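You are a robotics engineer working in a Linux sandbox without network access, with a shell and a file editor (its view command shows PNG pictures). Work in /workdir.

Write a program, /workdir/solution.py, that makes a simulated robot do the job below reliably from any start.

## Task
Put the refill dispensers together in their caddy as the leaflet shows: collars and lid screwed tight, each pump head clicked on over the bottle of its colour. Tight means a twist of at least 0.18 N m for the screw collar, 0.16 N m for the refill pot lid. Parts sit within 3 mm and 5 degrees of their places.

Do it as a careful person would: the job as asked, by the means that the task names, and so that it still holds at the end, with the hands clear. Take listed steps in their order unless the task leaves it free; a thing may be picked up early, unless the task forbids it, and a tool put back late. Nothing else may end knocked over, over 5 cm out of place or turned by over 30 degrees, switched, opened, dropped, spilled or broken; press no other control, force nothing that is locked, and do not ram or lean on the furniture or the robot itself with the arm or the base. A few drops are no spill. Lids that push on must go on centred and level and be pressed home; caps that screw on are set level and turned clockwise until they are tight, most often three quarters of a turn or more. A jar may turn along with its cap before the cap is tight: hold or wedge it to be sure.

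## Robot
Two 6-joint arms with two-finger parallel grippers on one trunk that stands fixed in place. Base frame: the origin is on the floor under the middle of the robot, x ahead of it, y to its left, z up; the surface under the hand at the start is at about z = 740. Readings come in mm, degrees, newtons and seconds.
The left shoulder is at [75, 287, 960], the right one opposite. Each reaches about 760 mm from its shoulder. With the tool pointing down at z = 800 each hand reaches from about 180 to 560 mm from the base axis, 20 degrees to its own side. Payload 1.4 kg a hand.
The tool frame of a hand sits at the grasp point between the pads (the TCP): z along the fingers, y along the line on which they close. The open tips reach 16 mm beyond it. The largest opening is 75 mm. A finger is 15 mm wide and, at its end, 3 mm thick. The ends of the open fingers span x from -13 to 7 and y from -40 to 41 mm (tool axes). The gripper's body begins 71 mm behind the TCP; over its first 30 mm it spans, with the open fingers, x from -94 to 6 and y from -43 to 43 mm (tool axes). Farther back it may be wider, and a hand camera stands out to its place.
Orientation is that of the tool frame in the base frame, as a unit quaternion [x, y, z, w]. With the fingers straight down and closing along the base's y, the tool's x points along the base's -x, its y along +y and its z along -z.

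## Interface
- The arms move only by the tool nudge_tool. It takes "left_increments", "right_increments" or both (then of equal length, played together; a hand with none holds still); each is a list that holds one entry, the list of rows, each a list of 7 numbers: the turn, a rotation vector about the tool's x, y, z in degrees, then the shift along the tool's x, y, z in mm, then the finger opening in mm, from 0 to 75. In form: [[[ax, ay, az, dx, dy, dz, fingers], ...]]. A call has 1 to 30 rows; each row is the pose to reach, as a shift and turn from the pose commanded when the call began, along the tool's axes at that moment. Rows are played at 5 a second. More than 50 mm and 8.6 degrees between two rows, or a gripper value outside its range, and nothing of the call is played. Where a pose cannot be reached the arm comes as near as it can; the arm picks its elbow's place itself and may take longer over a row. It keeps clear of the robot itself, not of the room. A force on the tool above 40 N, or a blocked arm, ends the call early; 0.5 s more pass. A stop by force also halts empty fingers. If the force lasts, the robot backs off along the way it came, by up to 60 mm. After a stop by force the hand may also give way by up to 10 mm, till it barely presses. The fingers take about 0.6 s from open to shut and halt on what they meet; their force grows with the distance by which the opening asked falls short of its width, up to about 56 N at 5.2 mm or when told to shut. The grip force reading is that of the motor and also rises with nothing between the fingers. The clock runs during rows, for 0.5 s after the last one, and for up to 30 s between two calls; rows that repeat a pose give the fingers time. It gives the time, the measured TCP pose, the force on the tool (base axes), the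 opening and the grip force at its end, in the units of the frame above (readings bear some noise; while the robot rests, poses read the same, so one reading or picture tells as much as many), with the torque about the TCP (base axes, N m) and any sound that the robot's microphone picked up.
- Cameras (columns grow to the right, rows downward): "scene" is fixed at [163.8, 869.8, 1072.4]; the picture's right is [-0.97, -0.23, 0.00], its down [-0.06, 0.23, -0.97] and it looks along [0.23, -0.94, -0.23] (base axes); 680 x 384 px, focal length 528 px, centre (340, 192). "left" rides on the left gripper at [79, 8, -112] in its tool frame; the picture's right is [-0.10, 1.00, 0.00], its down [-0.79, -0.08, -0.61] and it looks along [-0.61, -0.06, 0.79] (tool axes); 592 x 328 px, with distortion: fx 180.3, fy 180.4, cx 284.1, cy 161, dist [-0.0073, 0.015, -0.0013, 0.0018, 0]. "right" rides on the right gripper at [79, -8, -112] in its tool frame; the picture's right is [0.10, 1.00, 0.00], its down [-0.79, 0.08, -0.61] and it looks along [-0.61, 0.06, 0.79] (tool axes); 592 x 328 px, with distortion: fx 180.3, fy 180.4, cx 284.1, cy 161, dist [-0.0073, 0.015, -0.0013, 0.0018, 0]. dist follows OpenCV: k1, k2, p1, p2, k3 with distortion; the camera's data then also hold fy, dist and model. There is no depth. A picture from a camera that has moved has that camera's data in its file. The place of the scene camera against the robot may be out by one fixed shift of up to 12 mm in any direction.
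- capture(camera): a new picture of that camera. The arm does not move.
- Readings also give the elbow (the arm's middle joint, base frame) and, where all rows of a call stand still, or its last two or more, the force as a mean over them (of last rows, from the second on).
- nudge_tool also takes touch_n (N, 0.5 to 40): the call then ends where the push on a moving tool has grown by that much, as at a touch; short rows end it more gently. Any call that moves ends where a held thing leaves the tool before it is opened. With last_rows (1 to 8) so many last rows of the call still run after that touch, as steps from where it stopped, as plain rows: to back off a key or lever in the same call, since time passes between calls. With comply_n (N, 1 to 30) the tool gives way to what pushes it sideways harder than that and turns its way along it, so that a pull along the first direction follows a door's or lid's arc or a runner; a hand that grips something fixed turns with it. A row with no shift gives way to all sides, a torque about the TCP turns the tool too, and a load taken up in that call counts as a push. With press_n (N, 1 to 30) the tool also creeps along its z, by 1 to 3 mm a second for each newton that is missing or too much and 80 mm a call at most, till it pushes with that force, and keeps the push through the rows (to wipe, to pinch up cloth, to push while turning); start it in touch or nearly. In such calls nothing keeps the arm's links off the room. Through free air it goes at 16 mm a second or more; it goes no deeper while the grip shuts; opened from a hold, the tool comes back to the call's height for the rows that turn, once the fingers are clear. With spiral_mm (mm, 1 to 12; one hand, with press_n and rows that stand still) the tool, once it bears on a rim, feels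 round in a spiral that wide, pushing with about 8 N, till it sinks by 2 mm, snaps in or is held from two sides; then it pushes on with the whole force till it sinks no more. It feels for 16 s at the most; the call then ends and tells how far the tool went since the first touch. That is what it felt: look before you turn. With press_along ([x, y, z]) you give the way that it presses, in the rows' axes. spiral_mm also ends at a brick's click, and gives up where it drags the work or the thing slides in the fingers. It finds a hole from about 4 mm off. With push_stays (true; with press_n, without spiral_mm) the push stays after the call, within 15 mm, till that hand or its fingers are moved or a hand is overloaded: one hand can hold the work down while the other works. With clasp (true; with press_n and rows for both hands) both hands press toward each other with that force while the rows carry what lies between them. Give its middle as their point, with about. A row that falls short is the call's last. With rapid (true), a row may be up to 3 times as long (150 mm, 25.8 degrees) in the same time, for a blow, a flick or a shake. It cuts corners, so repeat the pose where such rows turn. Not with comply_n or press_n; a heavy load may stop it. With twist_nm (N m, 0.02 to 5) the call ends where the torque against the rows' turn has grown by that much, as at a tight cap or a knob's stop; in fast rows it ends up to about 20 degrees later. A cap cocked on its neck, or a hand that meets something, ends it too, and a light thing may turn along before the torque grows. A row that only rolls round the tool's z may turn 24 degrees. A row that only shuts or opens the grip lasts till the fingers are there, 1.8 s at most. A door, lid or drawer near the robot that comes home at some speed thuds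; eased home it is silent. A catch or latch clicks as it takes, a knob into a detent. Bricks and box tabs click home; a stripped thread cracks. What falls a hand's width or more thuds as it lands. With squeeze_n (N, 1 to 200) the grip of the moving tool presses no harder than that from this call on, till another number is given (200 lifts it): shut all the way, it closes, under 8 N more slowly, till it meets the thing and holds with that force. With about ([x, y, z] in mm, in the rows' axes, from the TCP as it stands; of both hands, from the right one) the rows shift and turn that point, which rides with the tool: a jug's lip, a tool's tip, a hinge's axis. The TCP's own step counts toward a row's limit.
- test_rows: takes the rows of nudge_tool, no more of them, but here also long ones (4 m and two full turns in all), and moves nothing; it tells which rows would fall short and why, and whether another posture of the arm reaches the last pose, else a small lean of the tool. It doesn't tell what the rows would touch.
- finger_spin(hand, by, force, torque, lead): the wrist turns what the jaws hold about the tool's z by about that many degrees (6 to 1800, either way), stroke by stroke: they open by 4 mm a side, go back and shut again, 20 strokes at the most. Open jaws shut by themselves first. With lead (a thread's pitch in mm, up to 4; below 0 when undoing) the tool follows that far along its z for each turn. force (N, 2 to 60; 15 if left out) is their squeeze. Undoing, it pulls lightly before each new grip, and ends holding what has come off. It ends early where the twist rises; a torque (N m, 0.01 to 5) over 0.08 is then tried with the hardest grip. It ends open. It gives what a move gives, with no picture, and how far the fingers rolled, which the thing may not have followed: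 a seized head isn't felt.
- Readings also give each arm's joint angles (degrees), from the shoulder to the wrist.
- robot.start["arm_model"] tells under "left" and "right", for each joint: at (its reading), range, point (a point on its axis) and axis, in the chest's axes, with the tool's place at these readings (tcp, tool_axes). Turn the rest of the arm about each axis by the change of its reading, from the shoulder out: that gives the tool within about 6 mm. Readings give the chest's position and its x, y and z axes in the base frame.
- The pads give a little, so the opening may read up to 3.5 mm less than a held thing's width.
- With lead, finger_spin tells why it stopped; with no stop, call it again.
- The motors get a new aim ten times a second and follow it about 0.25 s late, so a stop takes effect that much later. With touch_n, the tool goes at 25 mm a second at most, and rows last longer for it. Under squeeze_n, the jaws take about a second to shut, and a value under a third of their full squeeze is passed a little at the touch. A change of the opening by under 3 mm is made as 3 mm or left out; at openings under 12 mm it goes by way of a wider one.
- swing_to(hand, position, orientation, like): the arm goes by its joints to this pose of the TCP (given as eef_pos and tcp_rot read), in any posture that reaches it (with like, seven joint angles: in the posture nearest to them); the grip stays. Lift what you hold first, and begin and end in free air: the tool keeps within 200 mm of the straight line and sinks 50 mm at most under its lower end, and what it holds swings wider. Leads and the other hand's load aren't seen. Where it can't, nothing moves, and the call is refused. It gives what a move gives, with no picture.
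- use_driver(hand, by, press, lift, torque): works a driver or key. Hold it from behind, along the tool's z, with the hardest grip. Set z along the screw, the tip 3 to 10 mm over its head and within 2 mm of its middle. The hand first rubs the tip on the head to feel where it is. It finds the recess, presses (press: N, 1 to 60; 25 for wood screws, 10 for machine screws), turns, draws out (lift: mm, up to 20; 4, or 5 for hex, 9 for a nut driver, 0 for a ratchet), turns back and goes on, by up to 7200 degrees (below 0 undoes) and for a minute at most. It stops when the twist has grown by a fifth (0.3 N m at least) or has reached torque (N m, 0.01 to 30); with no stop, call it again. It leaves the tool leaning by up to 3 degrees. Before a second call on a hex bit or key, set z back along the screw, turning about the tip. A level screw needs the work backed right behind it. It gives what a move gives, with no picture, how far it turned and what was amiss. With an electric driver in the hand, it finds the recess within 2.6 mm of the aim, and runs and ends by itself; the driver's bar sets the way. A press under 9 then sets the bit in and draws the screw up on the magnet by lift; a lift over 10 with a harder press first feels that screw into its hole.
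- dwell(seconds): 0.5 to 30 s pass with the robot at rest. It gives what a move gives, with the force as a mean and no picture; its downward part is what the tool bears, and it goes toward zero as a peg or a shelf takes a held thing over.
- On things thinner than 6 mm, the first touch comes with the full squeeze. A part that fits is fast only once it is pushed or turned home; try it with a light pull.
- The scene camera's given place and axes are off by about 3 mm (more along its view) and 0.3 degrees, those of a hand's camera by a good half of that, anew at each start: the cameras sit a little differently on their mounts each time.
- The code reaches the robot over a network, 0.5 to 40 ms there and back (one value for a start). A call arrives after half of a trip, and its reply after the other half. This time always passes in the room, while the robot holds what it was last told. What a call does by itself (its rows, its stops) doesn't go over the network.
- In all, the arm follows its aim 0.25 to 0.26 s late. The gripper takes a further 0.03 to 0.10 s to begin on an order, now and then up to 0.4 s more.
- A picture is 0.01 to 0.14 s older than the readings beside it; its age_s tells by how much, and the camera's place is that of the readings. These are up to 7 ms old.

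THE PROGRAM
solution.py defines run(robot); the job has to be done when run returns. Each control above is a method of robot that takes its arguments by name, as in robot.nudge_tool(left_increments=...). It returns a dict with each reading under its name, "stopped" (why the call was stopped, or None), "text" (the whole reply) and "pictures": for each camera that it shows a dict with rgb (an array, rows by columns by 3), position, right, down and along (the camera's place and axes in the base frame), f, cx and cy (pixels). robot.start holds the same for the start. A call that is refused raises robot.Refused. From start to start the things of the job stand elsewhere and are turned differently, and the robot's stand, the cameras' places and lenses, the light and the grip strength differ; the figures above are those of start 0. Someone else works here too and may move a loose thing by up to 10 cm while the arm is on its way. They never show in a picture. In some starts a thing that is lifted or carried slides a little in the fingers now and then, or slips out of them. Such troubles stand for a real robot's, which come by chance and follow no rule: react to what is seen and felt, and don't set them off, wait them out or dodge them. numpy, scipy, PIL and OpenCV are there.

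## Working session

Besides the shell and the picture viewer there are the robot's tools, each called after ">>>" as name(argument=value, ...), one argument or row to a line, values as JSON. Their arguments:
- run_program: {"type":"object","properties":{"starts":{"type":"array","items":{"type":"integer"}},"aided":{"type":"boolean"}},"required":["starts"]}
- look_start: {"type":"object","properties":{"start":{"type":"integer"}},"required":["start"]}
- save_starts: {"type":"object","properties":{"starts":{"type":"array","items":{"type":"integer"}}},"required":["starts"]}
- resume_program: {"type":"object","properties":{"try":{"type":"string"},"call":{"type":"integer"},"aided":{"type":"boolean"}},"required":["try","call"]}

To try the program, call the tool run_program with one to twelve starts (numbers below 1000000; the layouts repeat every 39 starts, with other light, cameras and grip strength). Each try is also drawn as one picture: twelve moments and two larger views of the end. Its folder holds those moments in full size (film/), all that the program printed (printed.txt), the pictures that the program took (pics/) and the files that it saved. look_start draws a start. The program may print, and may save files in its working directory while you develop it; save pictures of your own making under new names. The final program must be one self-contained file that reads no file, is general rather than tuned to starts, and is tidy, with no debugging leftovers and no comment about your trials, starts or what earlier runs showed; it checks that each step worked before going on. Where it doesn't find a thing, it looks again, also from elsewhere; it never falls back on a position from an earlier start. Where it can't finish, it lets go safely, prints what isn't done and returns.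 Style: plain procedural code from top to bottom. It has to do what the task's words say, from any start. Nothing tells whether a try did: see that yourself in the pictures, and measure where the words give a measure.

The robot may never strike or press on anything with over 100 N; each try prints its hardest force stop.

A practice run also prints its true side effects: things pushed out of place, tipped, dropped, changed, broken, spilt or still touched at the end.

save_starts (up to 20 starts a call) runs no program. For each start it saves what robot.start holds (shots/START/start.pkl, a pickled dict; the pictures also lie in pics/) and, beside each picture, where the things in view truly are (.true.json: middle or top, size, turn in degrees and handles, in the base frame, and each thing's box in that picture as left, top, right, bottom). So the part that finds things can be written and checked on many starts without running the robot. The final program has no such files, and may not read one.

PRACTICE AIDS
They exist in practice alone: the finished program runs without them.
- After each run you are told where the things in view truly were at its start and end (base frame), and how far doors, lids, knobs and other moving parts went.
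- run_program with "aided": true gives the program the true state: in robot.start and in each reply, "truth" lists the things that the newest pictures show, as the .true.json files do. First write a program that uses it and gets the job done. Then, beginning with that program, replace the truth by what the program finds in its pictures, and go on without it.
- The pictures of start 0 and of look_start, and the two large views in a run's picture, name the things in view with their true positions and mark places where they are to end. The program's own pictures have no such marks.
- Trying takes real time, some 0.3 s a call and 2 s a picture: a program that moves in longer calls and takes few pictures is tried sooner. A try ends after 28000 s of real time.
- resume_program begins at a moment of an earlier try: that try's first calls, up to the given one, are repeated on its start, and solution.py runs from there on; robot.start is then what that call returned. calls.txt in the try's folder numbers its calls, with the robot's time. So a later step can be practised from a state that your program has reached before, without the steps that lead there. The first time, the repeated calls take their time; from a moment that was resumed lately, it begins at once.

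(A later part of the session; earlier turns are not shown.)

```bash
cd /workdir && ls -la . src dev tmp runs && wc -l src/*.py dev/*.py
```

```text
.:
total 80
drwxr-xr-x  9 agent agent  4096 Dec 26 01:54 .
drwxr-xr-x 22 root  root   4096 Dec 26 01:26 ..
drwxr-xr-x  2 agent agent  4096 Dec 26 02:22 dev
drwxr-xr-x  2 agent agent  4096 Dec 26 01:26 pics
drwxr-xr-x 18 agent agent  4096 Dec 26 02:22 runs
drwxr-xr-x 41 agent agent  4096 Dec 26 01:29 shots
-rw-r--r--  1 agent agent 37285 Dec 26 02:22 solution.py
drwxr-xr-x  2 agent agent  4096 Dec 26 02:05 src
drwxr-xr-x  3 agent agent  4096 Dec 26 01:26 start0
drwxr-xr-x  2 agent agent  4096 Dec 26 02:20 tmp

dev:
total 80
drwxr-xr-x 2 agent agent 4096 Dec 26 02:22 .
drwxr-xr-x 9 agent agent 4096 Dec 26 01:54 ..
-rw-r--r-- 1 agent agent 5082 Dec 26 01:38 ba.py
-rw-r--r-- 1 agent agent 1689 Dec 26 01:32 base0.py
-rw-r--r-- 1 agent agent 1698 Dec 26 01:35 base1.py
-rw-r--r-- 1 agent agent  327 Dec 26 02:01 build.py
-rw-r--r-- 1 agent agent 3187 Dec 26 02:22 cal.py
-rw-r--r-- 1 agent agent 1023 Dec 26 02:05 dbg.py
-rw-r--r-- 1 agent agent 1877 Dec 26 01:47 eng0.py
-rw-r--r-- 1 agent agent 5218 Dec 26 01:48 gt.py
-rw-r--r-- 1 agent agent 2122 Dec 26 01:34 kin.py
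-rw-r--r-- 1 agent agent 1371 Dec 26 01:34 kin0.py
-rw-r--r-- 1 agent agent 5083 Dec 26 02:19 lab.py
-rw-r--r-- 1 agent agent  743 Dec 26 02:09 sh.py
-rw-r--r-- 1 agent agent  701 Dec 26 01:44 view.py
-rw-r--r-- 1 agent agent 1902 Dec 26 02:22 x1.py
-rw-r--r-- 1 agent agent  758 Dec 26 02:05 x_survey.py

runs:
total 72
drwxr-xr-x 18 agent agent 4096 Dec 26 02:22 .
drwxr-xr-x  9 agent agent 4096 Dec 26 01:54 ..
drwxr-xr-x  3 agent agent 4096 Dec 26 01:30 003_start5
drwxr-xr-x  4 agent agent 4096 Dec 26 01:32 004_start5
drwxr-xr-x  4 agent agent 4096 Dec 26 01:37 005_start3
drwxr-xr-x  4 agent agent 4096 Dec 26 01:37 005_start5
drwxr-xr-x  4 agent agent 4096 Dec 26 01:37 005_start7
drwxr-xr-x  4 agent agent 4096 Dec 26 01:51 006_start7
drwxr-xr-x  4 agent agent 4096 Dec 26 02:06 007_start1
drwxr-xr-x  4 agent agent 4096 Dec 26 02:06 007_start23
drwxr-xr-x  4 agent agent 4096 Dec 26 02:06 007_start5
drwxr-xr-x  4 agent agent 4096 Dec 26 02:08 008_start5
drwxr-xr-x  4 agent agent 4096 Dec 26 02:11 009_start5
drwxr-xr-x  4 agent agent 4096 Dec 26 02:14 010_start5
drwxr-xr-x  4 agent agent 4096 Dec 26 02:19 011_start14
drwxr-xr-x  4 agent agent 4096 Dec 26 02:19 011_start5
drwxr-xr-x  4 agent agent 4096 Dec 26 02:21 012_start5
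drwxr-xr-x  4 agent agent 4096 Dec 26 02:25 013_start5

src:
total 48
drwxr-xr-x 2 agent agent 4096 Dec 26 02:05 .
drwxr-xr-x 9 agent agent 4096 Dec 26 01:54 ..
-rw-r--r-- 1 agent agent 5630 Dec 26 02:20 10_geometry.py
-rw-r--r-- 1 agent agent 7911 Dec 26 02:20 20_shapes.py
-rw-r--r-- 1 agent agent 7461 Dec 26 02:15 30_vision.py
-rw-r--r-- 1 agent agent 5224 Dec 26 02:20 40_motion.py
-rw-r--r-- 1 agent agent 4943 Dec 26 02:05 50_calibration.py

tmp:
total 624668
drwxr-xr-x 2 agent agent      4096 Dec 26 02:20 .
drwxr-xr-x 9 agent agent      4096 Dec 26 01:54 ..
-rw-r--r-- 1 agent agent     48740 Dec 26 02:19 a.png
-rw-r--r-- 1 agent agent       607 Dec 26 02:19 a.py
-rw-r--r-- 1 agent agent    994873 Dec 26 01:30 b.png
-rw-r--r-- 1 agent agent  99711635 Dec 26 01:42 ba_005_start3.pkl
-rw-r--r-- 1 agent agent 103397323 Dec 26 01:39 ba_005_start5.pkl
-rw-r--r-- 1 agent agent 109873936 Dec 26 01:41 ba_005_start7.pkl
-rw-r--r-- 1 agent agent      1313 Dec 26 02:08 cal.py
-rw-r--r-- 1 agent agent      3133 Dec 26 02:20 cal_full.py
-rw-r--r-- 1 agent agent     93651 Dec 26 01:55 cf_005_start3.pkl
-rw-r--r-- 1 agent agent     93651 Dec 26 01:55 cf_005_start5.pkl
-rw-r--r-- 1 agent agent     93651 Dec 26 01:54 cf_005_start7.pkl
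-rw-r--r-- 1 agent agent      2754 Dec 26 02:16 dims.py
-rw-r--r-- 1 agent agent  98945696 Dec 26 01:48 gt_005_start3.pkl
-rw-r--r-- 1 agent agent 102651508 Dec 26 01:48 gt_005_start5.pkl
-rw-r--r-- 1 agent agent 108713163 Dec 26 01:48 gt_005_start7.pkl
-rw-r--r-- 1 agent agent   3171261 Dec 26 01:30 m0.png
-rw-r--r-- 1 agent agent   3426444 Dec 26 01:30 m18.png
-rw-r--r-- 1 agent agent   3337790 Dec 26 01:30 m27.png
-rw-r--r-- 1 agent agent   1120635 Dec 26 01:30 m36.png
-rw-r--r-- 1 agent agent   3432993 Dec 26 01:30 m9.png
-rw-r--r-- 1 agent agent      3559 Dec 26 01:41 mask.png
-rw-r--r-- 1 agent agent    240768 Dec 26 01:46 med_left.png
-rw-r--r-- 1 agent agent    246067 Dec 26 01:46 med_right.png
-rw-r--r-- 1 agent agent      2013 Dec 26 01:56 t.py
-rw-r--r-- 1 agent agent      1131 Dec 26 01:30 tab.py
  181 src/10_geometry.py
  152 src/20_shapes.py
  145 src/30_vision.py
  130 src/40_motion.py
  104 src/50_calibration.py
   87 dev/ba.py
   35 dev/base0.py
   35 dev/base1.py
    4 dev/build.py
   31 dev/cal.py
   20 dev/dbg.py
   33 dev/eng0.py
   75 dev/gt.py
   40 dev/kin.py
   24 dev/kin0.py
   81 dev/lab.py
    9 dev/sh.py
   12 dev/view.py
   31 dev/x1.py
   16 dev/x_survey.py
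 1245 total
```

```bash
cd /workdir && cat src/10_geometry.py src/20_shapes.py
```

```text
"""Puts the refill dispensers together in their caddy.

Lengths are in mm and angles in degrees; poses are 4 x 4 matrices in the base frame.
"""
import itertools
from types import SimpleNamespace

import cv2
import numpy as np
from scipy.spatial.transform import Rotation

TABLE = 740.0
UP = np.array([0.0, 0.0, 1.0])
SIDE = {"left": 1.0, "right": -1.0}
JOINT_RANGE = np.array([[-148, 173], [-88, 118], [18, 175], [-88, 88], [2, 178], [-118, 118]], float)
TOOL_DOWN = np.diag([-1.0, 1.0, -1.0])
BACKLASH = np.array([0.12, 0.0, 0.0, 0.0, 0.05, 0.0])
FRICTION = np.array([0.14, 0.35, 0.17, 0.22, 0.22, 0.18])  # degrees by which a moving joint trails
STIFFNESS = np.array([1.35, 1.35, 1.35, 0.175, 0.175, 0.175])  # N m a degree
WRIST_TO_TCP = np.array([-44.0, 0.0, -166.3])

S = SimpleNamespace()  # the robot, its readings and calibration, and what is known of the things


# ---------------------------------------------------------------- geometry and kinematics

def rot_x(a):
    c, s = np.cos(np.radians(a)), np.sin(np.radians(a))
    return np.array([[1, 0, 0], [0, c, -s], [0, s, c]])


def rot_y(a):
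    c, s = np.cos(np.radians(a)), np.sin(np.radians(a))
    return np.array([[c, 0, s], [0, 1, 0], [-s, 0, c]])


def rot_z(a):
    c, s = np.cos(np.radians(a)), np.sin(np.radians(a))
    return np.array([[c, -s, 0], [s, c, 0], [0, 0, 1]])


def rot(vector):
    return cv2.Rodrigues(np.radians(np.asarray(vector, float)))[0]


def rot_vector(R):
    return Rotation.from_matrix(R).as_rotvec(degrees=True)


def pose(position, R=np.eye(3)):
    T = np.eye(4)
    T[:3, :3], T[:3, 3] = R, position
    return T


def inverse(T):
    return pose(-T[:3, 3] @ T[:3, :3], T[:3, :3].T)


def apply(T, points):
    return np.asarray(points, float) @ T[:3, :3].T + T[:3, 3]


def moved(T, step):
    """T shifted by step[:3] and turned about its own origin by step[3:], along the outer axes."""
    return pose(T[:3, 3] + step[:3], rot(step[3:]) @ T[:3, :3])


def difference(A, B):
    """The step that takes B to A."""
    return np.r_[A[:3, 3] - B[:3, 3], rot_vector(A[:3, :3] @ B[:3, :3].T)]


def raised(T, height):
    return pose(T[:3, 3] + UP * height, T[:3, :3])


def turned(T, centre, vector):
    R = rot(vector)
    return pose(centre + R @ (T[:3, 3] - centre), R @ T[:3, :3])


def unit(v):
    return v / np.maximum(np.linalg.norm(v, axis=-1, keepdims=True), 1e-9)


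def wrap(angle, period=360.0):
    return (angle + period / 2) % period - period / 2


def bearing(v):
    return np.degrees(np.arctan2(v[1], v[0]))


def heading(angle):
    return rot_z(angle)[:, 0]


def tilt_of(T):
    return np.degrees(np.arccos(np.clip(T[2, 2], -1, 1)))


def tool_axes(yaw, pitch=0.0, roll=0.0):
    """Fingers down with the camera behind them as seen along yaw; pitch swings them forward."""
    return rot_z(yaw) @ rot_y(-pitch) @ rot_x(roll) @ TOOL_DOWN


def shoulder(hand):
    return np.array([60.0, 300.0 * SIDE[hand], 960.0])


def arm_chain(hand, q):
    """The tool's pose, and a point on each joint's axis with the direction of that axis."""
    s = SIDE[hand]
    R1 = rot_z(-s * q[0])
    R2 = R1 @ rot_y(q[1])
    R3 = R2 @ rot_y(q[2] - 90)
    R4 = R3 @ rot_y(q[3] - 90)
    R5 = R4 @ rot_x(s * (q[4] - 90))
    R6 = R5 @ rot_z(s * q[5])
    points = np.cumsum([shoulder(hand), R1 @ [20, 0, 0], R2 @ [0, 0, 264], R3 @ [245, 0, 60],
                        R4 @ [0, 0, -74], [0, 0, 0]], axis=0)
    axes = np.array([-s * UP, R1[:, 1], R1[:, 1], R1[:, 1], s * R4[:, 0], s * R5[:, 2]])
    return pose(points[5] + R6 @ WRIST_TO_TCP, R6 @ TOOL_DOWN), points, axes


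def forward(hand, q):
    return arm_chain(hand, q)[0]


def jacobian(hand, q, point=None):
    """The step of the tool, or of a point that rides with it, for one degree of each joint."""
    T, points, axes = arm_chain(hand, q)
    lever = (T[:3, 3] if point is None else point) - points
    return np.vstack([np.radians(np.cross(axes, lever)).T, axes.T])


def joints_for(hand, T):
    """The joint angles for a tool pose, or None where it is too far away."""
    s = SIDE[hand]
    R6 = T[:3, :3] @ TOOL_DOWN
    wrist = T[:3, 3] - R6 @ WRIST_TO_TCP - shoulder(hand)
    azimuth = bearing(wrist)
    M = rot_z(-azimuth) @ R6
    pitch = np.arctan2(M[0, 2], M[2, 2])
    x = np.hypot(wrist[0], wrist[1]) - 20 + 74 * np.sin(pitch)
    z = wrist[2] + 74 * np.cos(pitch)
    upper, fore = 264.0, np.hypot(245, 60)
    cosine = (x * x + z * z - upper ** 2 - fore ** 2) / (2 * upper * fore)
    if abs(cosine) > 1:
        return None
    bend = np.arccos(cosine)
    lift = np.arctan2(x, z) - np.arctan2(fore * np.sin(bend), upper + fore * cosine)
    elbow = bend + np.arctan2(60, 245)
    q = np.degrees([0, lift, elbow, pitch - lift - elbow + np.pi,
                    np.pi / 2 - s * np.arcsin(np.clip(M[1, 2], -1, 1)), s * np.arctan2(M[1, 0], M[1, 1])])
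    q[0] = -s * azimuth
    return q


def sag(q):
    """How far the wrist gives way under the hand's weight."""
    return np.array([0, 0, 0, np.sin(np.radians(q[1:4].sum())), 0.35 * np.cos(np.radians(q[4])), 0])


def tool_at(hand, q):
    """Where the tool truly is at these joint readings."""
    return S.stand[hand] @ forward(hand, q + sag(q) + S.zero[hand])


def joints_at(hand, T):
    """The joint readings at which the tool truly is at this pose, or None."""
    q = joints_for(hand, inverse(S.stand[hand]) @ T)
    return None if q is None else q - S.zero[hand] - sag(q - S.zero[hand])


def joint_room(q):
    """How many degrees the joint nearest to its end has left."""
    return -90.0 if q is None else min((q - JOINT_RANGE[:, 0]).min(), (JOINT_RANGE[:, 1] - q).min())


# ---------------------------------------------------------------- shapes

def box(x, y, z0, z1, cx=0.0, cy=0.0):
    return False, np.array([cx - x, cy - y, z0], float), np.array([cx + x, cy + y, z1], float)


def drum(radius, z0, z1):
    return True, np.array([-radius, -radius, z0], float), np.array([radius, radius, z1], float)


POCKETS = (-93.0, -31.0, 31.0, 93.0)
POCKET_HALF = 20.55
POCKET_FLOOR = 8.0
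CADDY_TOP = 30.0
RACK_Y, RACK_TOP = 65.0, 98.0
RACK_HOLES = (-70.0, 0.0, 70.0)

# Each thing's origin is the middle of its foot. The caddy's logo and a head's nozzle face -y.
SOLIDS = {
    "caddy": [box(128, 38, 0, CADDY_TOP)],
    "bottle": [box(20, 20, 0, 80), drum(11.5, 80, 94)],
    "pot": [box(20, 20, 0, 44), drum(18.5, 44, 56)],
    "lid": [drum(22, 0, 16)],
    "collar": [drum(15, 0, 17)],
    "head": [drum(9, 0, 18), box(3.3, 9, 11.5, 17.5, cy=-17)],
    "insert": [drum(2, 0, 64), drum(6, 64, 80), drum(11, 80, 82), drum(6, 82, 97), drum(3, 97, 109)],
    "tray": [box(110, 100, 0, 11)],
    "rack": [box(115, 110, 0, 11), box(100, 13, 92, RACK_TOP, cy=RACK_Y),
             box(3, 13, 11, 92, -97, RACK_Y), box(3, 13, 11, 92, 97, RACK_Y)],
}


def edge_rows(points, along, first, second, radius, crease):
    """Edge samples: core point, direction, the two faces' normals, rounding, and whether the fold shows."""
    count = len(points)
    columns = [np.broadcast_to(v, (count, 3)) for v in (points, along, first, second)]
    return np.c_[np.hstack(columns), np.full(count, radius), np.full(count, crease)]


def spaced(a, b, gap):
    a, b = np.array(a, float), np.array(b, float)
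    count = max(int(np.linalg.norm(b - a) / gap), 2)
    return a + np.linspace(0.1, 0.9, count)[:, None] * (b - a), unit(b - a)


def ring(radius, z, gap, face=1, wall=1, rounding=0.0, crease=True):
    """A round rim between a face that looks up or down and a wall that looks out or in."""
    out = np.array([heading(a) for a in np.linspace(0, 360, int(2 * np.pi * radius / gap), endpoint=False)])
    core = (radius - wall * rounding) * out + (z - face * rounding) * UP
    return edge_rows(core, np.cross(UP, out), face * UP, wall * out, rounding, crease)


def flanks(radius, z0, z1, gap):
    points, along = spaced((0, 0, z0), (0, 0, z1), gap)
    return np.vstack([edge_rows(points, along, 0.0, 0.0, side * radius, False) for side in (-1, 1)])


def frame(x, y, z, gap, cx=0.0, cy=0.0, face=1, wall=1, rounding=0.0, crease=True):
    """A square rim, as ring gives a round one."""
    rows = []
    for turn, reach, half in ((0, x, y), (90, y, x), (180, x, y), (270, y, x)):
        out, across = heading(turn), heading(turn + 90) * (half - rounding)
        middle = [cx, cy, z - face * rounding] + out * (reach - wall * rounding)
        rows.append(edge_rows(*spaced(middle - across, middle + across, gap), face * UP, wall * out, rounding, crease))
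    return np.vstack(rows)


def jar(shoulder_z, top, neck, mouth, label, foot, rounding):
    rows = [frame(20, 20, shoulder_z, 4, rounding=rounding, crease=False),
            frame(20, 20, foot, 3, face=-1, rounding=rounding, crease=False),
            ring(neck, top, 3, crease=False), ring(mouth, top, 2.5, wall=-1), flanks(neck, shoulder_z + 1, top - 1, 3)]
    half, low, high = label
    for turn in range(0, 360, 90):
        out, across = heading(turn), heading(turn + 90)
        corner = (20 - rounding) * (out + across)
        rows.append(edge_rows(*spaced(corner + UP * foot, corner + UP * shoulder_z, 4), out, across, rounding, False))
        corners = [20 * out + a * across + z * UP for a, z in ((-half, low), (half, low), (half, high), (-half, high))]
        rows += [edge_rows(*spaced(corners[i - 1], corners[i], 3.5), out, out, 0.0, True) for i in range(4)]
    return np.vstack(rows)


def cap(radius, top, rounding, gap):
    return np.vstack([ring(radius, top, gap, rounding=rounding, crease=False), flanks(radius, 1, top - 1, gap),
                      ring(radius, 0, gap, face=-1, crease=False)])


def nozzle(half, end, low, high):
    return np.vstack([frame(half, (end - 9) / 2, z, 1.6, cy=-(end + 9) / 2, face=face, crease=False)
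                      for z, face in ((low, -1), (high, 1))])


def make_edges(d):
    return {
        "caddy": np.vstack([frame(POCKET_HALF, POCKET_HALF, CADDY_TOP, 6, cx, wall=-1) for cx in POCKETS]
                           + [frame(128, 38, CADDY_TOP, 9)]),
        "bottle": jar(d['b_sh'], d['b_top'], d['b_neck'], d['b_mouth'], (d['b_lw'], d['b_l0'], d['b_l1']), d['b_foot'], d['b_r']),
        "pot": jar(d['p_sh'], d['p_top'], d['p_neck'], d['p_mouth'], (d['p_lw'], d['p_l0'], d['p_l1']), d['p_foot'], d['p_r']),
        "lid": cap(d['l_R'], d['l_top'], d['l_r'], 3),
        "collar": np.vstack([cap(d['c_R'], d['c_top'], d['c_r'], 2.5), ring(d['c_hole'], d['c_top'], 1.5, wall=-1)]),
        "head": np.vstack([cap(d['h_R'], d['h_top'], d['h_r'], 1.8), nozzle(d['h_nw'], d['h_ne'], d['h_n0'], d['h_n1'])]),
        "insert": np.vstack([flanks(d['i_tube'], 0, d['i_z1'], 4), flanks(d['i_low'], d['i_z1'], d['i_z2'], 3),
                             ring(d['i_fl'], d['i_z3'], 2, crease=False), ring(d['i_fl'], d['i_z2'], 2, face=-1, crease=False),
                             flanks(d['i_body'], d['i_z3'], d['i_z4'], 2), ring(d['i_body'], d['i_z4'], 2, crease=False),
                             flanks(d['i_stem'], d['i_z4'], d['i_top'], 2), ring(d['i_stem'], d['i_top'], 1.5, rounding=0.5, crease=False)]),
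    }


DIM = dict(b_sh=79.0, b_top=94, b_neck=11.1, b_mouth=7.7, b_lw=15.45, b_l0=40.1, b_l1=62.1, b_foot=1.8, b_r=5,
           p_sh=45.3, p_top=56, p_neck=17.8, p_mouth=14.25, p_lw=15.5, p_l0=24.5, p_l1=41, p_foot=1.8, p_r=5,
           l_R=21.7, l_top=16, l_r=0.5, c_R=15, c_top=17, c_r=0.3, c_hole=6.25,
           h_R=9, h_top=18, h_r=2.5, h_nw=3.0, h_ne=26, h_n0=11.5, h_n1=16,
           i_tube=2.0, i_z1=62, i_low=6.5, i_z2=80, i_fl=11.25, i_z3=81, i_body=6, i_z4=96.5, i_stem=2.9, i_top=108.5)
EDGES = make_edges(DIM)


def outline(kind, eye):
    """Points and directions of the edges that a thing shows to an eye, all in the thing's frame."""
    core, along, first, second, rest = np.split(EDGES[kind], [3, 6, 9, 12], axis=1)
    ray = unit(eye - core)
    facing = np.array([(first * ray).sum(1), (second * ray).sum(1)])
    aside, middle = unit(np.cross(along, ray)), first + second
    aside *= np.where((aside * middle).sum(1) < 0, -1, 1)[:, None]
    both = facing.min(0) > 0.12
    points = core + rest[:, :1] * np.where(both[:, None], unit(middle), aside)
    shown = np.where(both, rest[:, 1] > 0, (facing.max(0) > 0.12) | ~middle.any(1))
    return points, along, shown & ~is_hidden(eye, points, kind, -1.5)


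def is_hidden(eye, points, kind, grow):
    """Which points a thing, grown by a margin, hides from the eye; all in the thing's frame."""
    ray = points - eye
    ray = np.where(np.abs(ray) < 1e-9, 1e-9, ray)
    hidden = np.zeros(len(points), bool)
    for is_round, low, high in SOLIDS[kind]:
        t0, t1 = (low - grow - eye) / ray, (high + grow - eye) / ray
        near, far = np.minimum(t0, t1).max(1), np.maximum(t0, t1).min(1)
        if is_round:
            a, b = (ray[:, :2] ** 2).sum(1), ray[:, :2] @ eye[:2]
            root = np.sqrt(np.maximum(b * b - a * (eye[:2] @ eye[:2] - (high[0] + grow) ** 2), 0))
            near, far = np.maximum(near, (-b - root) / a), np.minimum(far, (-b + root) / a)
        hidden |= (near < far) & (near < 1) & (far > 0)
    return hidden


def finger_corners(side, opening):
    """Two convex pieces of a finger in the tool frame: its tip and its root."""
    def level(z, front, thick):
        return [(x, side * (opening / 2 + t), z) for x, t in ((7, 0), (7, thick), (front, 0), (front, 3))]
    return (np.array(level(16, -6, 3) + level(-20, -42, 11)),
            np.array(level(-20, -42, 11) + level(-48, -74, 19) + level(-62, -94, 24) + level(-70, -94, 24)))
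```

```bash
cd /workdir && cat src/30_vision.py src/40_motion.py src/50_calibration.py
```

```text
# ---------------------------------------------------------------- pictures

def nominal_mount(hand):
    s = SIDE[hand]
    right, along = unit(np.array([-0.0975 * s, 0.9952, 0])), unit(np.array([-0.6094, -0.0599 * s, 0.7906]))
    down = unit(np.cross(along, right))
    return pose([79.0, 7.7 * s, -112.3], np.c_[np.cross(down, along), down, along])


def camera_pose(view):
    return tool_at(view.hand, view.q) @ S.mount[view.hand]


def project(lens, camera, points):
    """The pixels of points for a camera at that pose; what lies behind it lands outside the picture."""
    local = (points - camera[:3, 3]) @ camera[:3, :3]
    depth = np.maximum(local[..., 2], 1.0)
    x, y = local[..., 0] / depth, local[..., 1] / depth
    r2 = np.minimum(x * x + y * y, 5.0)
    k1, k2, p1, p2 = lens["dist"][:4]
    gain = 1 + r2 * (k1 + k2 * r2)
    u = x * gain + 2 * p1 * x * y + p2 * (r2 + 2 * x * x)
    v = y * gain + 2 * p2 * x * y + p1 * (r2 + 2 * y * y)
    return np.stack([lens["f"] * u + lens["cx"], lens["fy"] * v + lens["cy"]], -1) - 0.5


def free_of_gripper(hand, lens, opening):
    """The part of a hand's picture that its own gripper leaves free."""
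    mask = np.full(lens["rgb"].shape[:2], 255, np.uint8)
    s, half = SIDE[hand], opening / 2
    pieces = [*finger_corners(1, opening), *finger_corners(-1, opening),
              np.array(list(itertools.product((-90, 4), (-44, 44), (-72, -100)))),
              np.array(list(itertools.product((-75, -14), (-32, 32), (-100, -150)))),
              np.array(list(itertools.product((-26, 5), (s * (half - 31), s * (half + 20)), (-59, -72))))]
    for corners in pieces:
        pixels = project(lens, S.mount[hand], corners)
        cv2.fillConvexPoly(mask, cv2.convexHull(np.round(pixels).astype(np.int32)), 0)
    return cv2.erode(mask, np.ones((7, 7), np.uint8), borderValue=0)


def make_view(hand, lens, q, opening):
    view = SimpleNamespace(hand=hand, lens=lens, q=q, image=lens["rgb"].astype(np.float32),
                           free=free_of_gripper(hand, lens, opening))
    view.camera = camera_pose(view)
    return view


def sample(image, pixels, method=cv2.INTER_LINEAR):
    grid = pixels.astype(np.float32).reshape(-1, pixels.shape[-2], 2)
    values = cv2.remap(image, grid, None, method)
    return values.reshape(pixels.shape[:-1] + image.shape[2:])


def top_view(view, z, xs, ys):
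    """The picture laid on a level plane, rows along x and columns along y, and where it is valid."""
    grid = np.stack(np.broadcast_arrays(xs[:, None], ys[None, :], float(z)), -1)
    pixels = project(view.lens, view.camera, grid)
    steep = unit(view.camera[:3, 3] - grid)[..., 2] > 0.3
    return sample(view.image, pixels), (sample(view.free, pixels) == 255) & steep


def visible_edges(view, thing, T, others):
    """Edge samples of a thing at pose T that the view shows: local points, pixels and normals."""
    eye = view.camera[:3, 3]
    local, directions, shown = outline(thing.kind, apply(inverse(T), eye))
    points = apply(T, local)
    pixels = project(view.lens, view.camera, points)
    along = unit(project(view.lens, view.camera, points + directions @ T[:3, :3].T) - pixels)
    seen = shown & (sample(view.free, pixels) == 255)
    for other in others:
        into = inverse(other.T)
        seen &= ~is_hidden(apply(into, eye), apply(into, points), other.kind, other.halo)
    return local[seen], pixels[seen], np.c_[-along[seen, 1], along[seen, 0]]


def nearest_edges(image, pixels, normals, reach):
    """How far along each normal the picture has an edge, and how strong it is."""
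    steps = np.arange(-reach - 1, reach + 1.01, 0.5)
    across = pixels[:, None] + steps[None, :, None] * normals[:, None]
    along = np.c_[normals[:, 1], -normals[:, 0]][:, None]
    profile = sum(sample(image, across + k * along, cv2.INTER_CUBIC) for k in (-1, 0, 1)) / 3
    slope = np.linalg.norm(profile[:, 3:] - profile[:, :-3], axis=2)
    places = (steps[3:] + steps[:-3]) / 2
    is_peak = (slope[:, 1:-1] >= slope[:, :-2]) & (slope[:, 1:-1] > slope[:, 2:])
    merit = is_peak * np.sqrt(slope[:, 1:-1]) * np.exp(-0.5 * (places[1:-1] / (0.8 * reach)) ** 2)
    row, k = np.arange(len(pixels)), merit.argmax(1) + 1
    a, b, c = slope[row, k - 1], slope[row, k], slope[row, k + 1]
    offset = places[k] + 0.5 * np.clip(0.5 * (a - c) / np.minimum(a - 2 * b + c, -1e-6), -0.5, 0.5)
    return offset, b * (merit.max(1) > 0)


def fit_edges(thing, T, views, spread, reaches=(3, 2, 2), others=(), prior=None):
    """Moves pose T till the thing's edges lie on those of the views; spread limits each freedom."""
    prior = T if prior is None else prior
    stiffness = np.diag(1 / np.asarray(spread, float) ** 2)
    for reach in reaches:
        slopes, misses, weights = [np.zeros((0, 6))], [np.zeros(0)], [np.zeros(0)]
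        for view in views:
            points, pixels, normals = visible_edges(view, thing, T, others)
            if len(points):
                offset, strength = nearest_edges(view.image, pixels, normals, reach)
                nudged = np.array([apply(moved(T, 0.01 * e), points) for e in np.eye(6)])
                slopes.append(100 * ((project(view.lens, view.camera, nudged) - pixels) * normals).sum(2).T)
                misses.append(offset)
                weights.append(np.clip(strength / 22, 0, 1) ** 2)
        A, miss, weight = np.vstack(slopes), np.concatenate(misses), np.concatenate(weights)
        step, pull = np.zeros(6), stiffness @ difference(prior, T)
        for scale in (reach / 2, reach / 3, reach / 5, reach / 5):
            w = weight / (1 + ((miss - A @ step) / scale) ** 2) / 0.5 ** 2
            information = A.T @ (A * w[:, None])
            step = np.linalg.solve(information + stiffness, A.T @ (w * miss) + pull)
        T = moved(T, step)
    agree = (np.abs(miss - A @ step) < 0.8) * np.sqrt(weight)
    return SimpleNamespace(T=T, information=information, count=len(miss), match=agree.sum() / max(len(miss), 1))


def caddy_guesses(view):
    """Level poses at which the view shows something like the row of dark pockets, best first."""
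    step = 2.5
    xs, ys = np.arange(130, 720, step), np.arange(-400, 480, step)
    image, valid = top_view(view, TABLE + CADDY_TOP, xs, ys)
    wooden = cv2.blur((image[..., 0] > 1.2 * image[..., 2]).astype(np.float32), (3, 3)) > 0.8
    light = cv2.GaussianBlur(np.log(image.mean(2) + 8), (0, 0), 1.0)
    slope = np.stack(np.gradient(light), -1)
    slope *= (cv2.erode((valid & wooden).astype(np.uint8), np.ones((3, 3), np.uint8))
              / (np.linalg.norm(slope, axis=2) + 0.06))[..., None]
    rims = np.vstack([frame(POCKET_HALF, POCKET_HALF, 0, 2.5, cx) for cx in POCKETS])
    guesses = []
    for yaw in range(0, 180, 4):
        R = rot_z(yaw)
        cells = np.round(rims[:, :3] @ R.T / step).astype(int) + 48
        outward = rims[:, 9:12] @ R.T
        score = 0
        for axis in range(2):
            kernel = np.zeros((97, 97), np.float32)
            np.add.at(kernel, (cells[:, 0], cells[:, 1]), outward[:, axis] / len(rims))
            score = score + cv2.filter2D(slope[..., axis], -1, kernel, borderType=cv2.BORDER_CONSTANT)
        for _ in range(3):
            i, j = np.unravel_index(score.argmax(), score.shape)
            guesses.append((score[i, j], pose([xs[i], ys[j], TABLE], R)))
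            score[max(i - 10, 0):i + 11, max(j - 10, 0):j + 11] = 0
    guesses.sort(key=lambda guess: -guess[0])
    return guesses[:6]


# ---------------------------------------------------------------- moving

def read_pose(reply, hand):
    return pose(reply[hand + "_eef_pos"], Rotation.from_quat(reply[hand + "_tcp_rot"]).as_matrix())


def take(reply):
    """Keeps a reply's readings, and follows on which side of its backlash each joint lies."""
    S.reading = reply
    for hand in SIDE:
        q = np.delete(reply[hand + "_joint angles"], 2)
        J = jacobian(hand, q)
        weighted = J.T * [0.15, 0.15, 0.15, 0.6, 0.6, 0.6]
        q = q + np.linalg.solve(weighted @ J + np.eye(6), weighted @ difference(read_pose(reply, hand), forward(hand, q)))
        S.slack[hand] = np.clip(S.slack[hand] - (q - S.q.get(hand, q)), -BACKLASH, BACKLASH)
        S.q[hand] = q
    return reply


def tool(hand):
    return tool_at(hand, S.q[hand] + S.slack[hand])


def aim(hand):
    return tool_at(hand, S.aim[hand])


def width(hand):
    return S.reading[hand + "_width"]


def play(hand, joints, opening=None, **options):
    """Runs the arm through a list of joint readings; tells why it stopped early, or None."""
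    if opening is not None:
        S.opening[hand] = float(opening)
    for first in range(0, len(joints), 30):
        back = inverse(forward(hand, S.aim[hand]))
        steps = [back @ forward(hand, q) for q in joints[first:first + 30]]
        rows = [[*rot_vector(D[:3, :3]).tolist(), *D[:3, 3].tolist(), S.opening[hand]] for D in steps]
        reply = take(S.robot.nudge_tool(**{hand + "_increments": [rows]}, **options))
        S.aim[hand] = joints[first:first + 30][-1]
        if reply["stopped"] or "out of reach" in reply["text"]:
            S.aim[hand] = S.q[hand]
            return reply["stopped"] or "out of reach"
    return None


def eased(count):
    """Shares of a way that begins and ends gently."""
    t = np.arange(1, count + 1) / count
    return t - 0.7 * np.sin(2 * np.pi * t) / (2 * np.pi)


def straight(hand, A, B, pace=30.0):
    """The joints along a straight way at up to pace mm a row, or None where it leaves the reach."""
    step = difference(B, A)
    count = int(np.ceil(1.7 * max(np.linalg.norm(step[:3]) / pace, np.linalg.norm(step[3:]) / 7.0, 0.1)))
    joints = [joints_at(hand, moved(A, share * step)) for share in eased(count)]
    return joints if min(map(joint_room, joints)) > 0 else None


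def sweep(hand, a, b):
    """The joints from a to b, each turning evenly."""
    poses = [forward(hand, a + share * (b - a)) for share in np.linspace(0, 1, 7)]
    steps = np.array([difference(B, A) for A, B in zip(poses, poses[1:])])
    rows = max(np.linalg.norm(steps[:, :3], axis=1).max() / 44, np.linalg.norm(steps[:, 3:], axis=1).max() / 8, 0.1)
    return [a + share * (b - a) for share in eased(int(np.ceil(1.7 * 6 * rows)))]


def go(hand, T, opening=None, pace=30.0, **options):
    joints = straight(hand, aim(hand), T, pace)
    if joints is None:
        return "out of reach"
    return play(hand, joints + joints[-1:], opening, **options)


def set_fingers(hand, opening, **options):
    return play(hand, [S.aim[hand]] * 2, opening, **options)


def look(hand):
    lens = S.robot.capture(camera=hand)["pictures"][hand]
    return make_view(hand, lens, S.q[hand] + S.slack[hand], width(hand))


def begin(robot):
    S.robot, S.q, S.things = robot, {}, []
    S.slack = {hand: np.zeros(6) for hand in SIDE}
    S.load = {hand: np.zeros(6) for hand in SIDE}
    S.zero = {hand: np.zeros(6) for hand in SIDE}
    S.stand = {hand: np.eye(4) for hand in SIDE}
    S.mount = {hand: nominal_mount(hand) for hand in SIDE}
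    take(robot.start)
    S.aim = dict(S.q)
    S.opening = {hand: 75.0 for hand in SIDE}


def torques(hand, q, force, point, twist=0.0):
    """The joints' torques for a force at a point of the tool and a twist about the vertical."""
    J = jacobian(hand, q + S.zero[hand], apply(forward(hand, q + S.zero[hand]), point))
    return np.degrees(J[:3].T @ force) / 1000 + J[5] * twist


def creep(hand, T, pace=4.0, force=np.zeros(3), point=np.zeros(3), **options):
    """A slow straight move from where the tool is, with friction and load made up for; may end in a push."""
    way = straight(hand, tool(hand), T, pace)
    if way is None:
        return "out of reach"
    extra = FRICTION * np.tanh((way[-1] - S.q[hand] - S.slack[hand]) / 0.12) + S.load[hand]
    extra += BACKLASH * np.tanh((way[-1] - S.q[hand] - S.slack[hand]) / 0.12)
    push = torques(hand, way[-1], force, point) / STIFFNESS
    ramp = eased(int(np.linalg.norm(force) / 3) + 1)
    return play(hand, [q + extra for q in way] + [way[-1] + extra + share * push for share in ramp], **options)


def settle(hand, T, tolerance=0.7, point=np.zeros(3), tries=6):
    """Creeps till a point that rides with the tool lies where pose T puts it; gives the miss."""
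    for attempt in range(tries + 1):
        miss = np.linalg.norm((apply(tool(hand), point) - apply(T, point)) * [1, 1, 0.5])
        if miss < tolerance or attempt == tries:
            return miss
        creep(hand, T)


def shift(hand, vector, pace=30.0, **options):
    """Moves the aim, and with it the tool, by a vector."""
    T = aim(hand)
    return go(hand, pose(T[:3, 3] + vector, T[:3, :3]), pace=pace, **options)


# ---------------------------------------------------------------- calibration

def polar_pose(hand, azimuth, radius, z, pitch=0.0, yaw=0.0):
    """A tool pose given about the hand's own shoulder, with angles counted outward."""
    azimuth, yaw = SIDE[hand] * azimuth, SIDE[hand] * yaw
    place = shoulder(hand) + radius * heading(azimuth)
    return pose([place[0], place[1], z], tool_axes(azimuth + yaw, pitch))


def swing(hand, T, opening=None):
    joints = sweep(hand, S.aim[hand], joints_at(hand, T))
    return play(hand, joints + joints[-1:] * 2, opening)


def park(hand):
    swing(hand, polar_pose(hand, 10, 260, 1000))


def vantage(hand, target, distance, yaw=0.0, pitch=0.0, roll=0.0, lowest=900.0):
    """A pose in reach from which the hand's camera shows the target clear of the fingers."""
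    outward = bearing(target - shoulder(hand))
    R = tool_axes(outward + yaw, pitch, roll)
    place = target - R @ (S.mount[hand][:3, 3] + distance * np.array([-0.33, 0.0, 0.94]))
    place[2] = max(place[2], lowest)
    for back in sorted(range(-200, 300, 10), key=abs):
        T = pose(place - back * heading(outward), R)
        if joint_room(joints_at(hand, T)) > 5 and T[0, 3] > 215:
            return T
    return None


def sight_caddy(view, guesses):
    """The caddy as one view shows it, starting from these poses, or None."""
    caddy = SimpleNamespace(kind="caddy")
    spread = [20, 20, 15, 4, 4, 6]
    fits = [fit_edges(caddy, T, [view], spread, (6, 4, 3, 2, 2)) for T in guesses]
    best = max(fits, key=lambda fit: fit.match * (fit.count > 70))
    fits = [best] + [fit_edges(caddy, best.T @ pose([shift, 0, 0]), [view], spread, (4, 3, 2, 2)) for shift in (-62, 62)]
    best = max(fits, key=lambda fit: fit.match * (fit.count > 70))
    best.view, best.camera = view, view.camera
    return best if best.match > 0.8 and best.count > 70 else None


def set_errors(x):
    """Sets the arms' model from a list of errors: the trunk's, then each arm's seat, joints and camera."""
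    chest = pose([0, 0, 960])
    trunk = chest @ moved(np.eye(4), x[:6]) @ inverse(chest)
    for hand, (seat, zero, mount) in zip(SIDE, x[6:42].reshape(2, 3, 6)):
        S.stand[hand] = trunk @ moved(pose(shoulder(hand)), seat) @ pose(-shoulder(hand))
        S.zero[hand] = zero
        S.mount[hand] = moved(nominal_mount(hand), mount)


def calibrate(sightings):
    """Fits the arms' errors so that all sightings show one caddy that stands level on the table."""
    first = sightings[0].T
    level = pose([first[0, 3], first[1, 3], TABLE], rot_z(bearing(first[:, 0])))
    arm = [2, 2, 2, 0.3, 0.3, 0.01] + [1.2, 1.2, 1.2, 2.5, 2.5, 3] + [1, 1, 1, 0.15, 0.15, 0.15]
    stiffness = 1 / np.array([8, 6, 4, 0.5, 0.8, 0.8] + arm + arm + [100, 100, 30]) ** 2
    noise = np.diag([0.4, 0.4, 0.3, 0.06, 0.06, 0.06]) ** 2
    scales = [np.linalg.cholesky(np.linalg.inv(np.linalg.inv(s.information) + noise)).T for s in sightings]
    seen = [s.T if s.T[:3, 0] @ level[:3, 0] > 0 else s.T @ pose([0, 0, 0], rot_z(180)) for s in sightings]

    def misses(x):
        set_errors(x)
        caddy = moved(level, np.array([x[42], x[43], 0, 0, 0, x[44]]))
        return np.concatenate([scale @ difference(s.camera @ inverse(camera_pose(s.view)) @ caddy, T)
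                               for s, scale, T in zip(sightings, scales, seen)])

    x = np.zeros(len(stiffness))
    for scale in (100, 30, 10, 5, 3, 2, 2):
        miss = misses(x)
        if scale > 4:
            J = np.array([misses(x + 0.001 * e) - miss for e in np.eye(len(x))]).T / 0.001
        weight = np.repeat(1 / (1 + (miss.reshape(-1, 6) ** 2).mean(1) / scale ** 2), 6)
        x -= np.linalg.solve(J.T @ (J * weight[:, None]) + np.diag(stiffness), J.T @ (weight * miss) + stiffness * x)
    miss = misses(x).reshape(-1, 6)
    S.errors = x
    return moved(level, np.array([x[42], x[43], 0, 0, 0, x[44]])), np.sqrt((miss ** 2).mean(1))


def survey(hand):
    """Pictures of the hand's half of the table."""
    views = []
    for azimuth, radius, pitch in ((15, 330, 15), (-15, 330, 15), (-42, 340, 15), (-40, 250, 0), (0, 230, 0)):
        swing(hand, polar_pose(hand, azimuth, radius, 960, pitch))
        views.append(look(hand))
    return views


def study_caddy(hand, T):
    """Sightings of the caddy from postures that differ in every joint."""
    views, sightings = [], []
    for distance, yaw, pitch, roll in ((250, 0, 10, 0), (240, -60, 5, 20), (270, -25, 30, -20),
                                       (300, 0, 40, 0), (270, 25, 30, 20), (240, 60, 5, -20)):
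        spot = vantage(hand, T[:3, 3] + UP * CADDY_TOP, distance, yaw, pitch, roll, lowest=920)
        if spot is not None:
            swing(hand, spot)
            views.append(look(hand))
            sighting = sight_caddy(views[-1], [T] + [guess for _, guess in caddy_guesses(views[-1])[:2]])
            sightings += [sighting] if sighting else []
    return views, sightings
```

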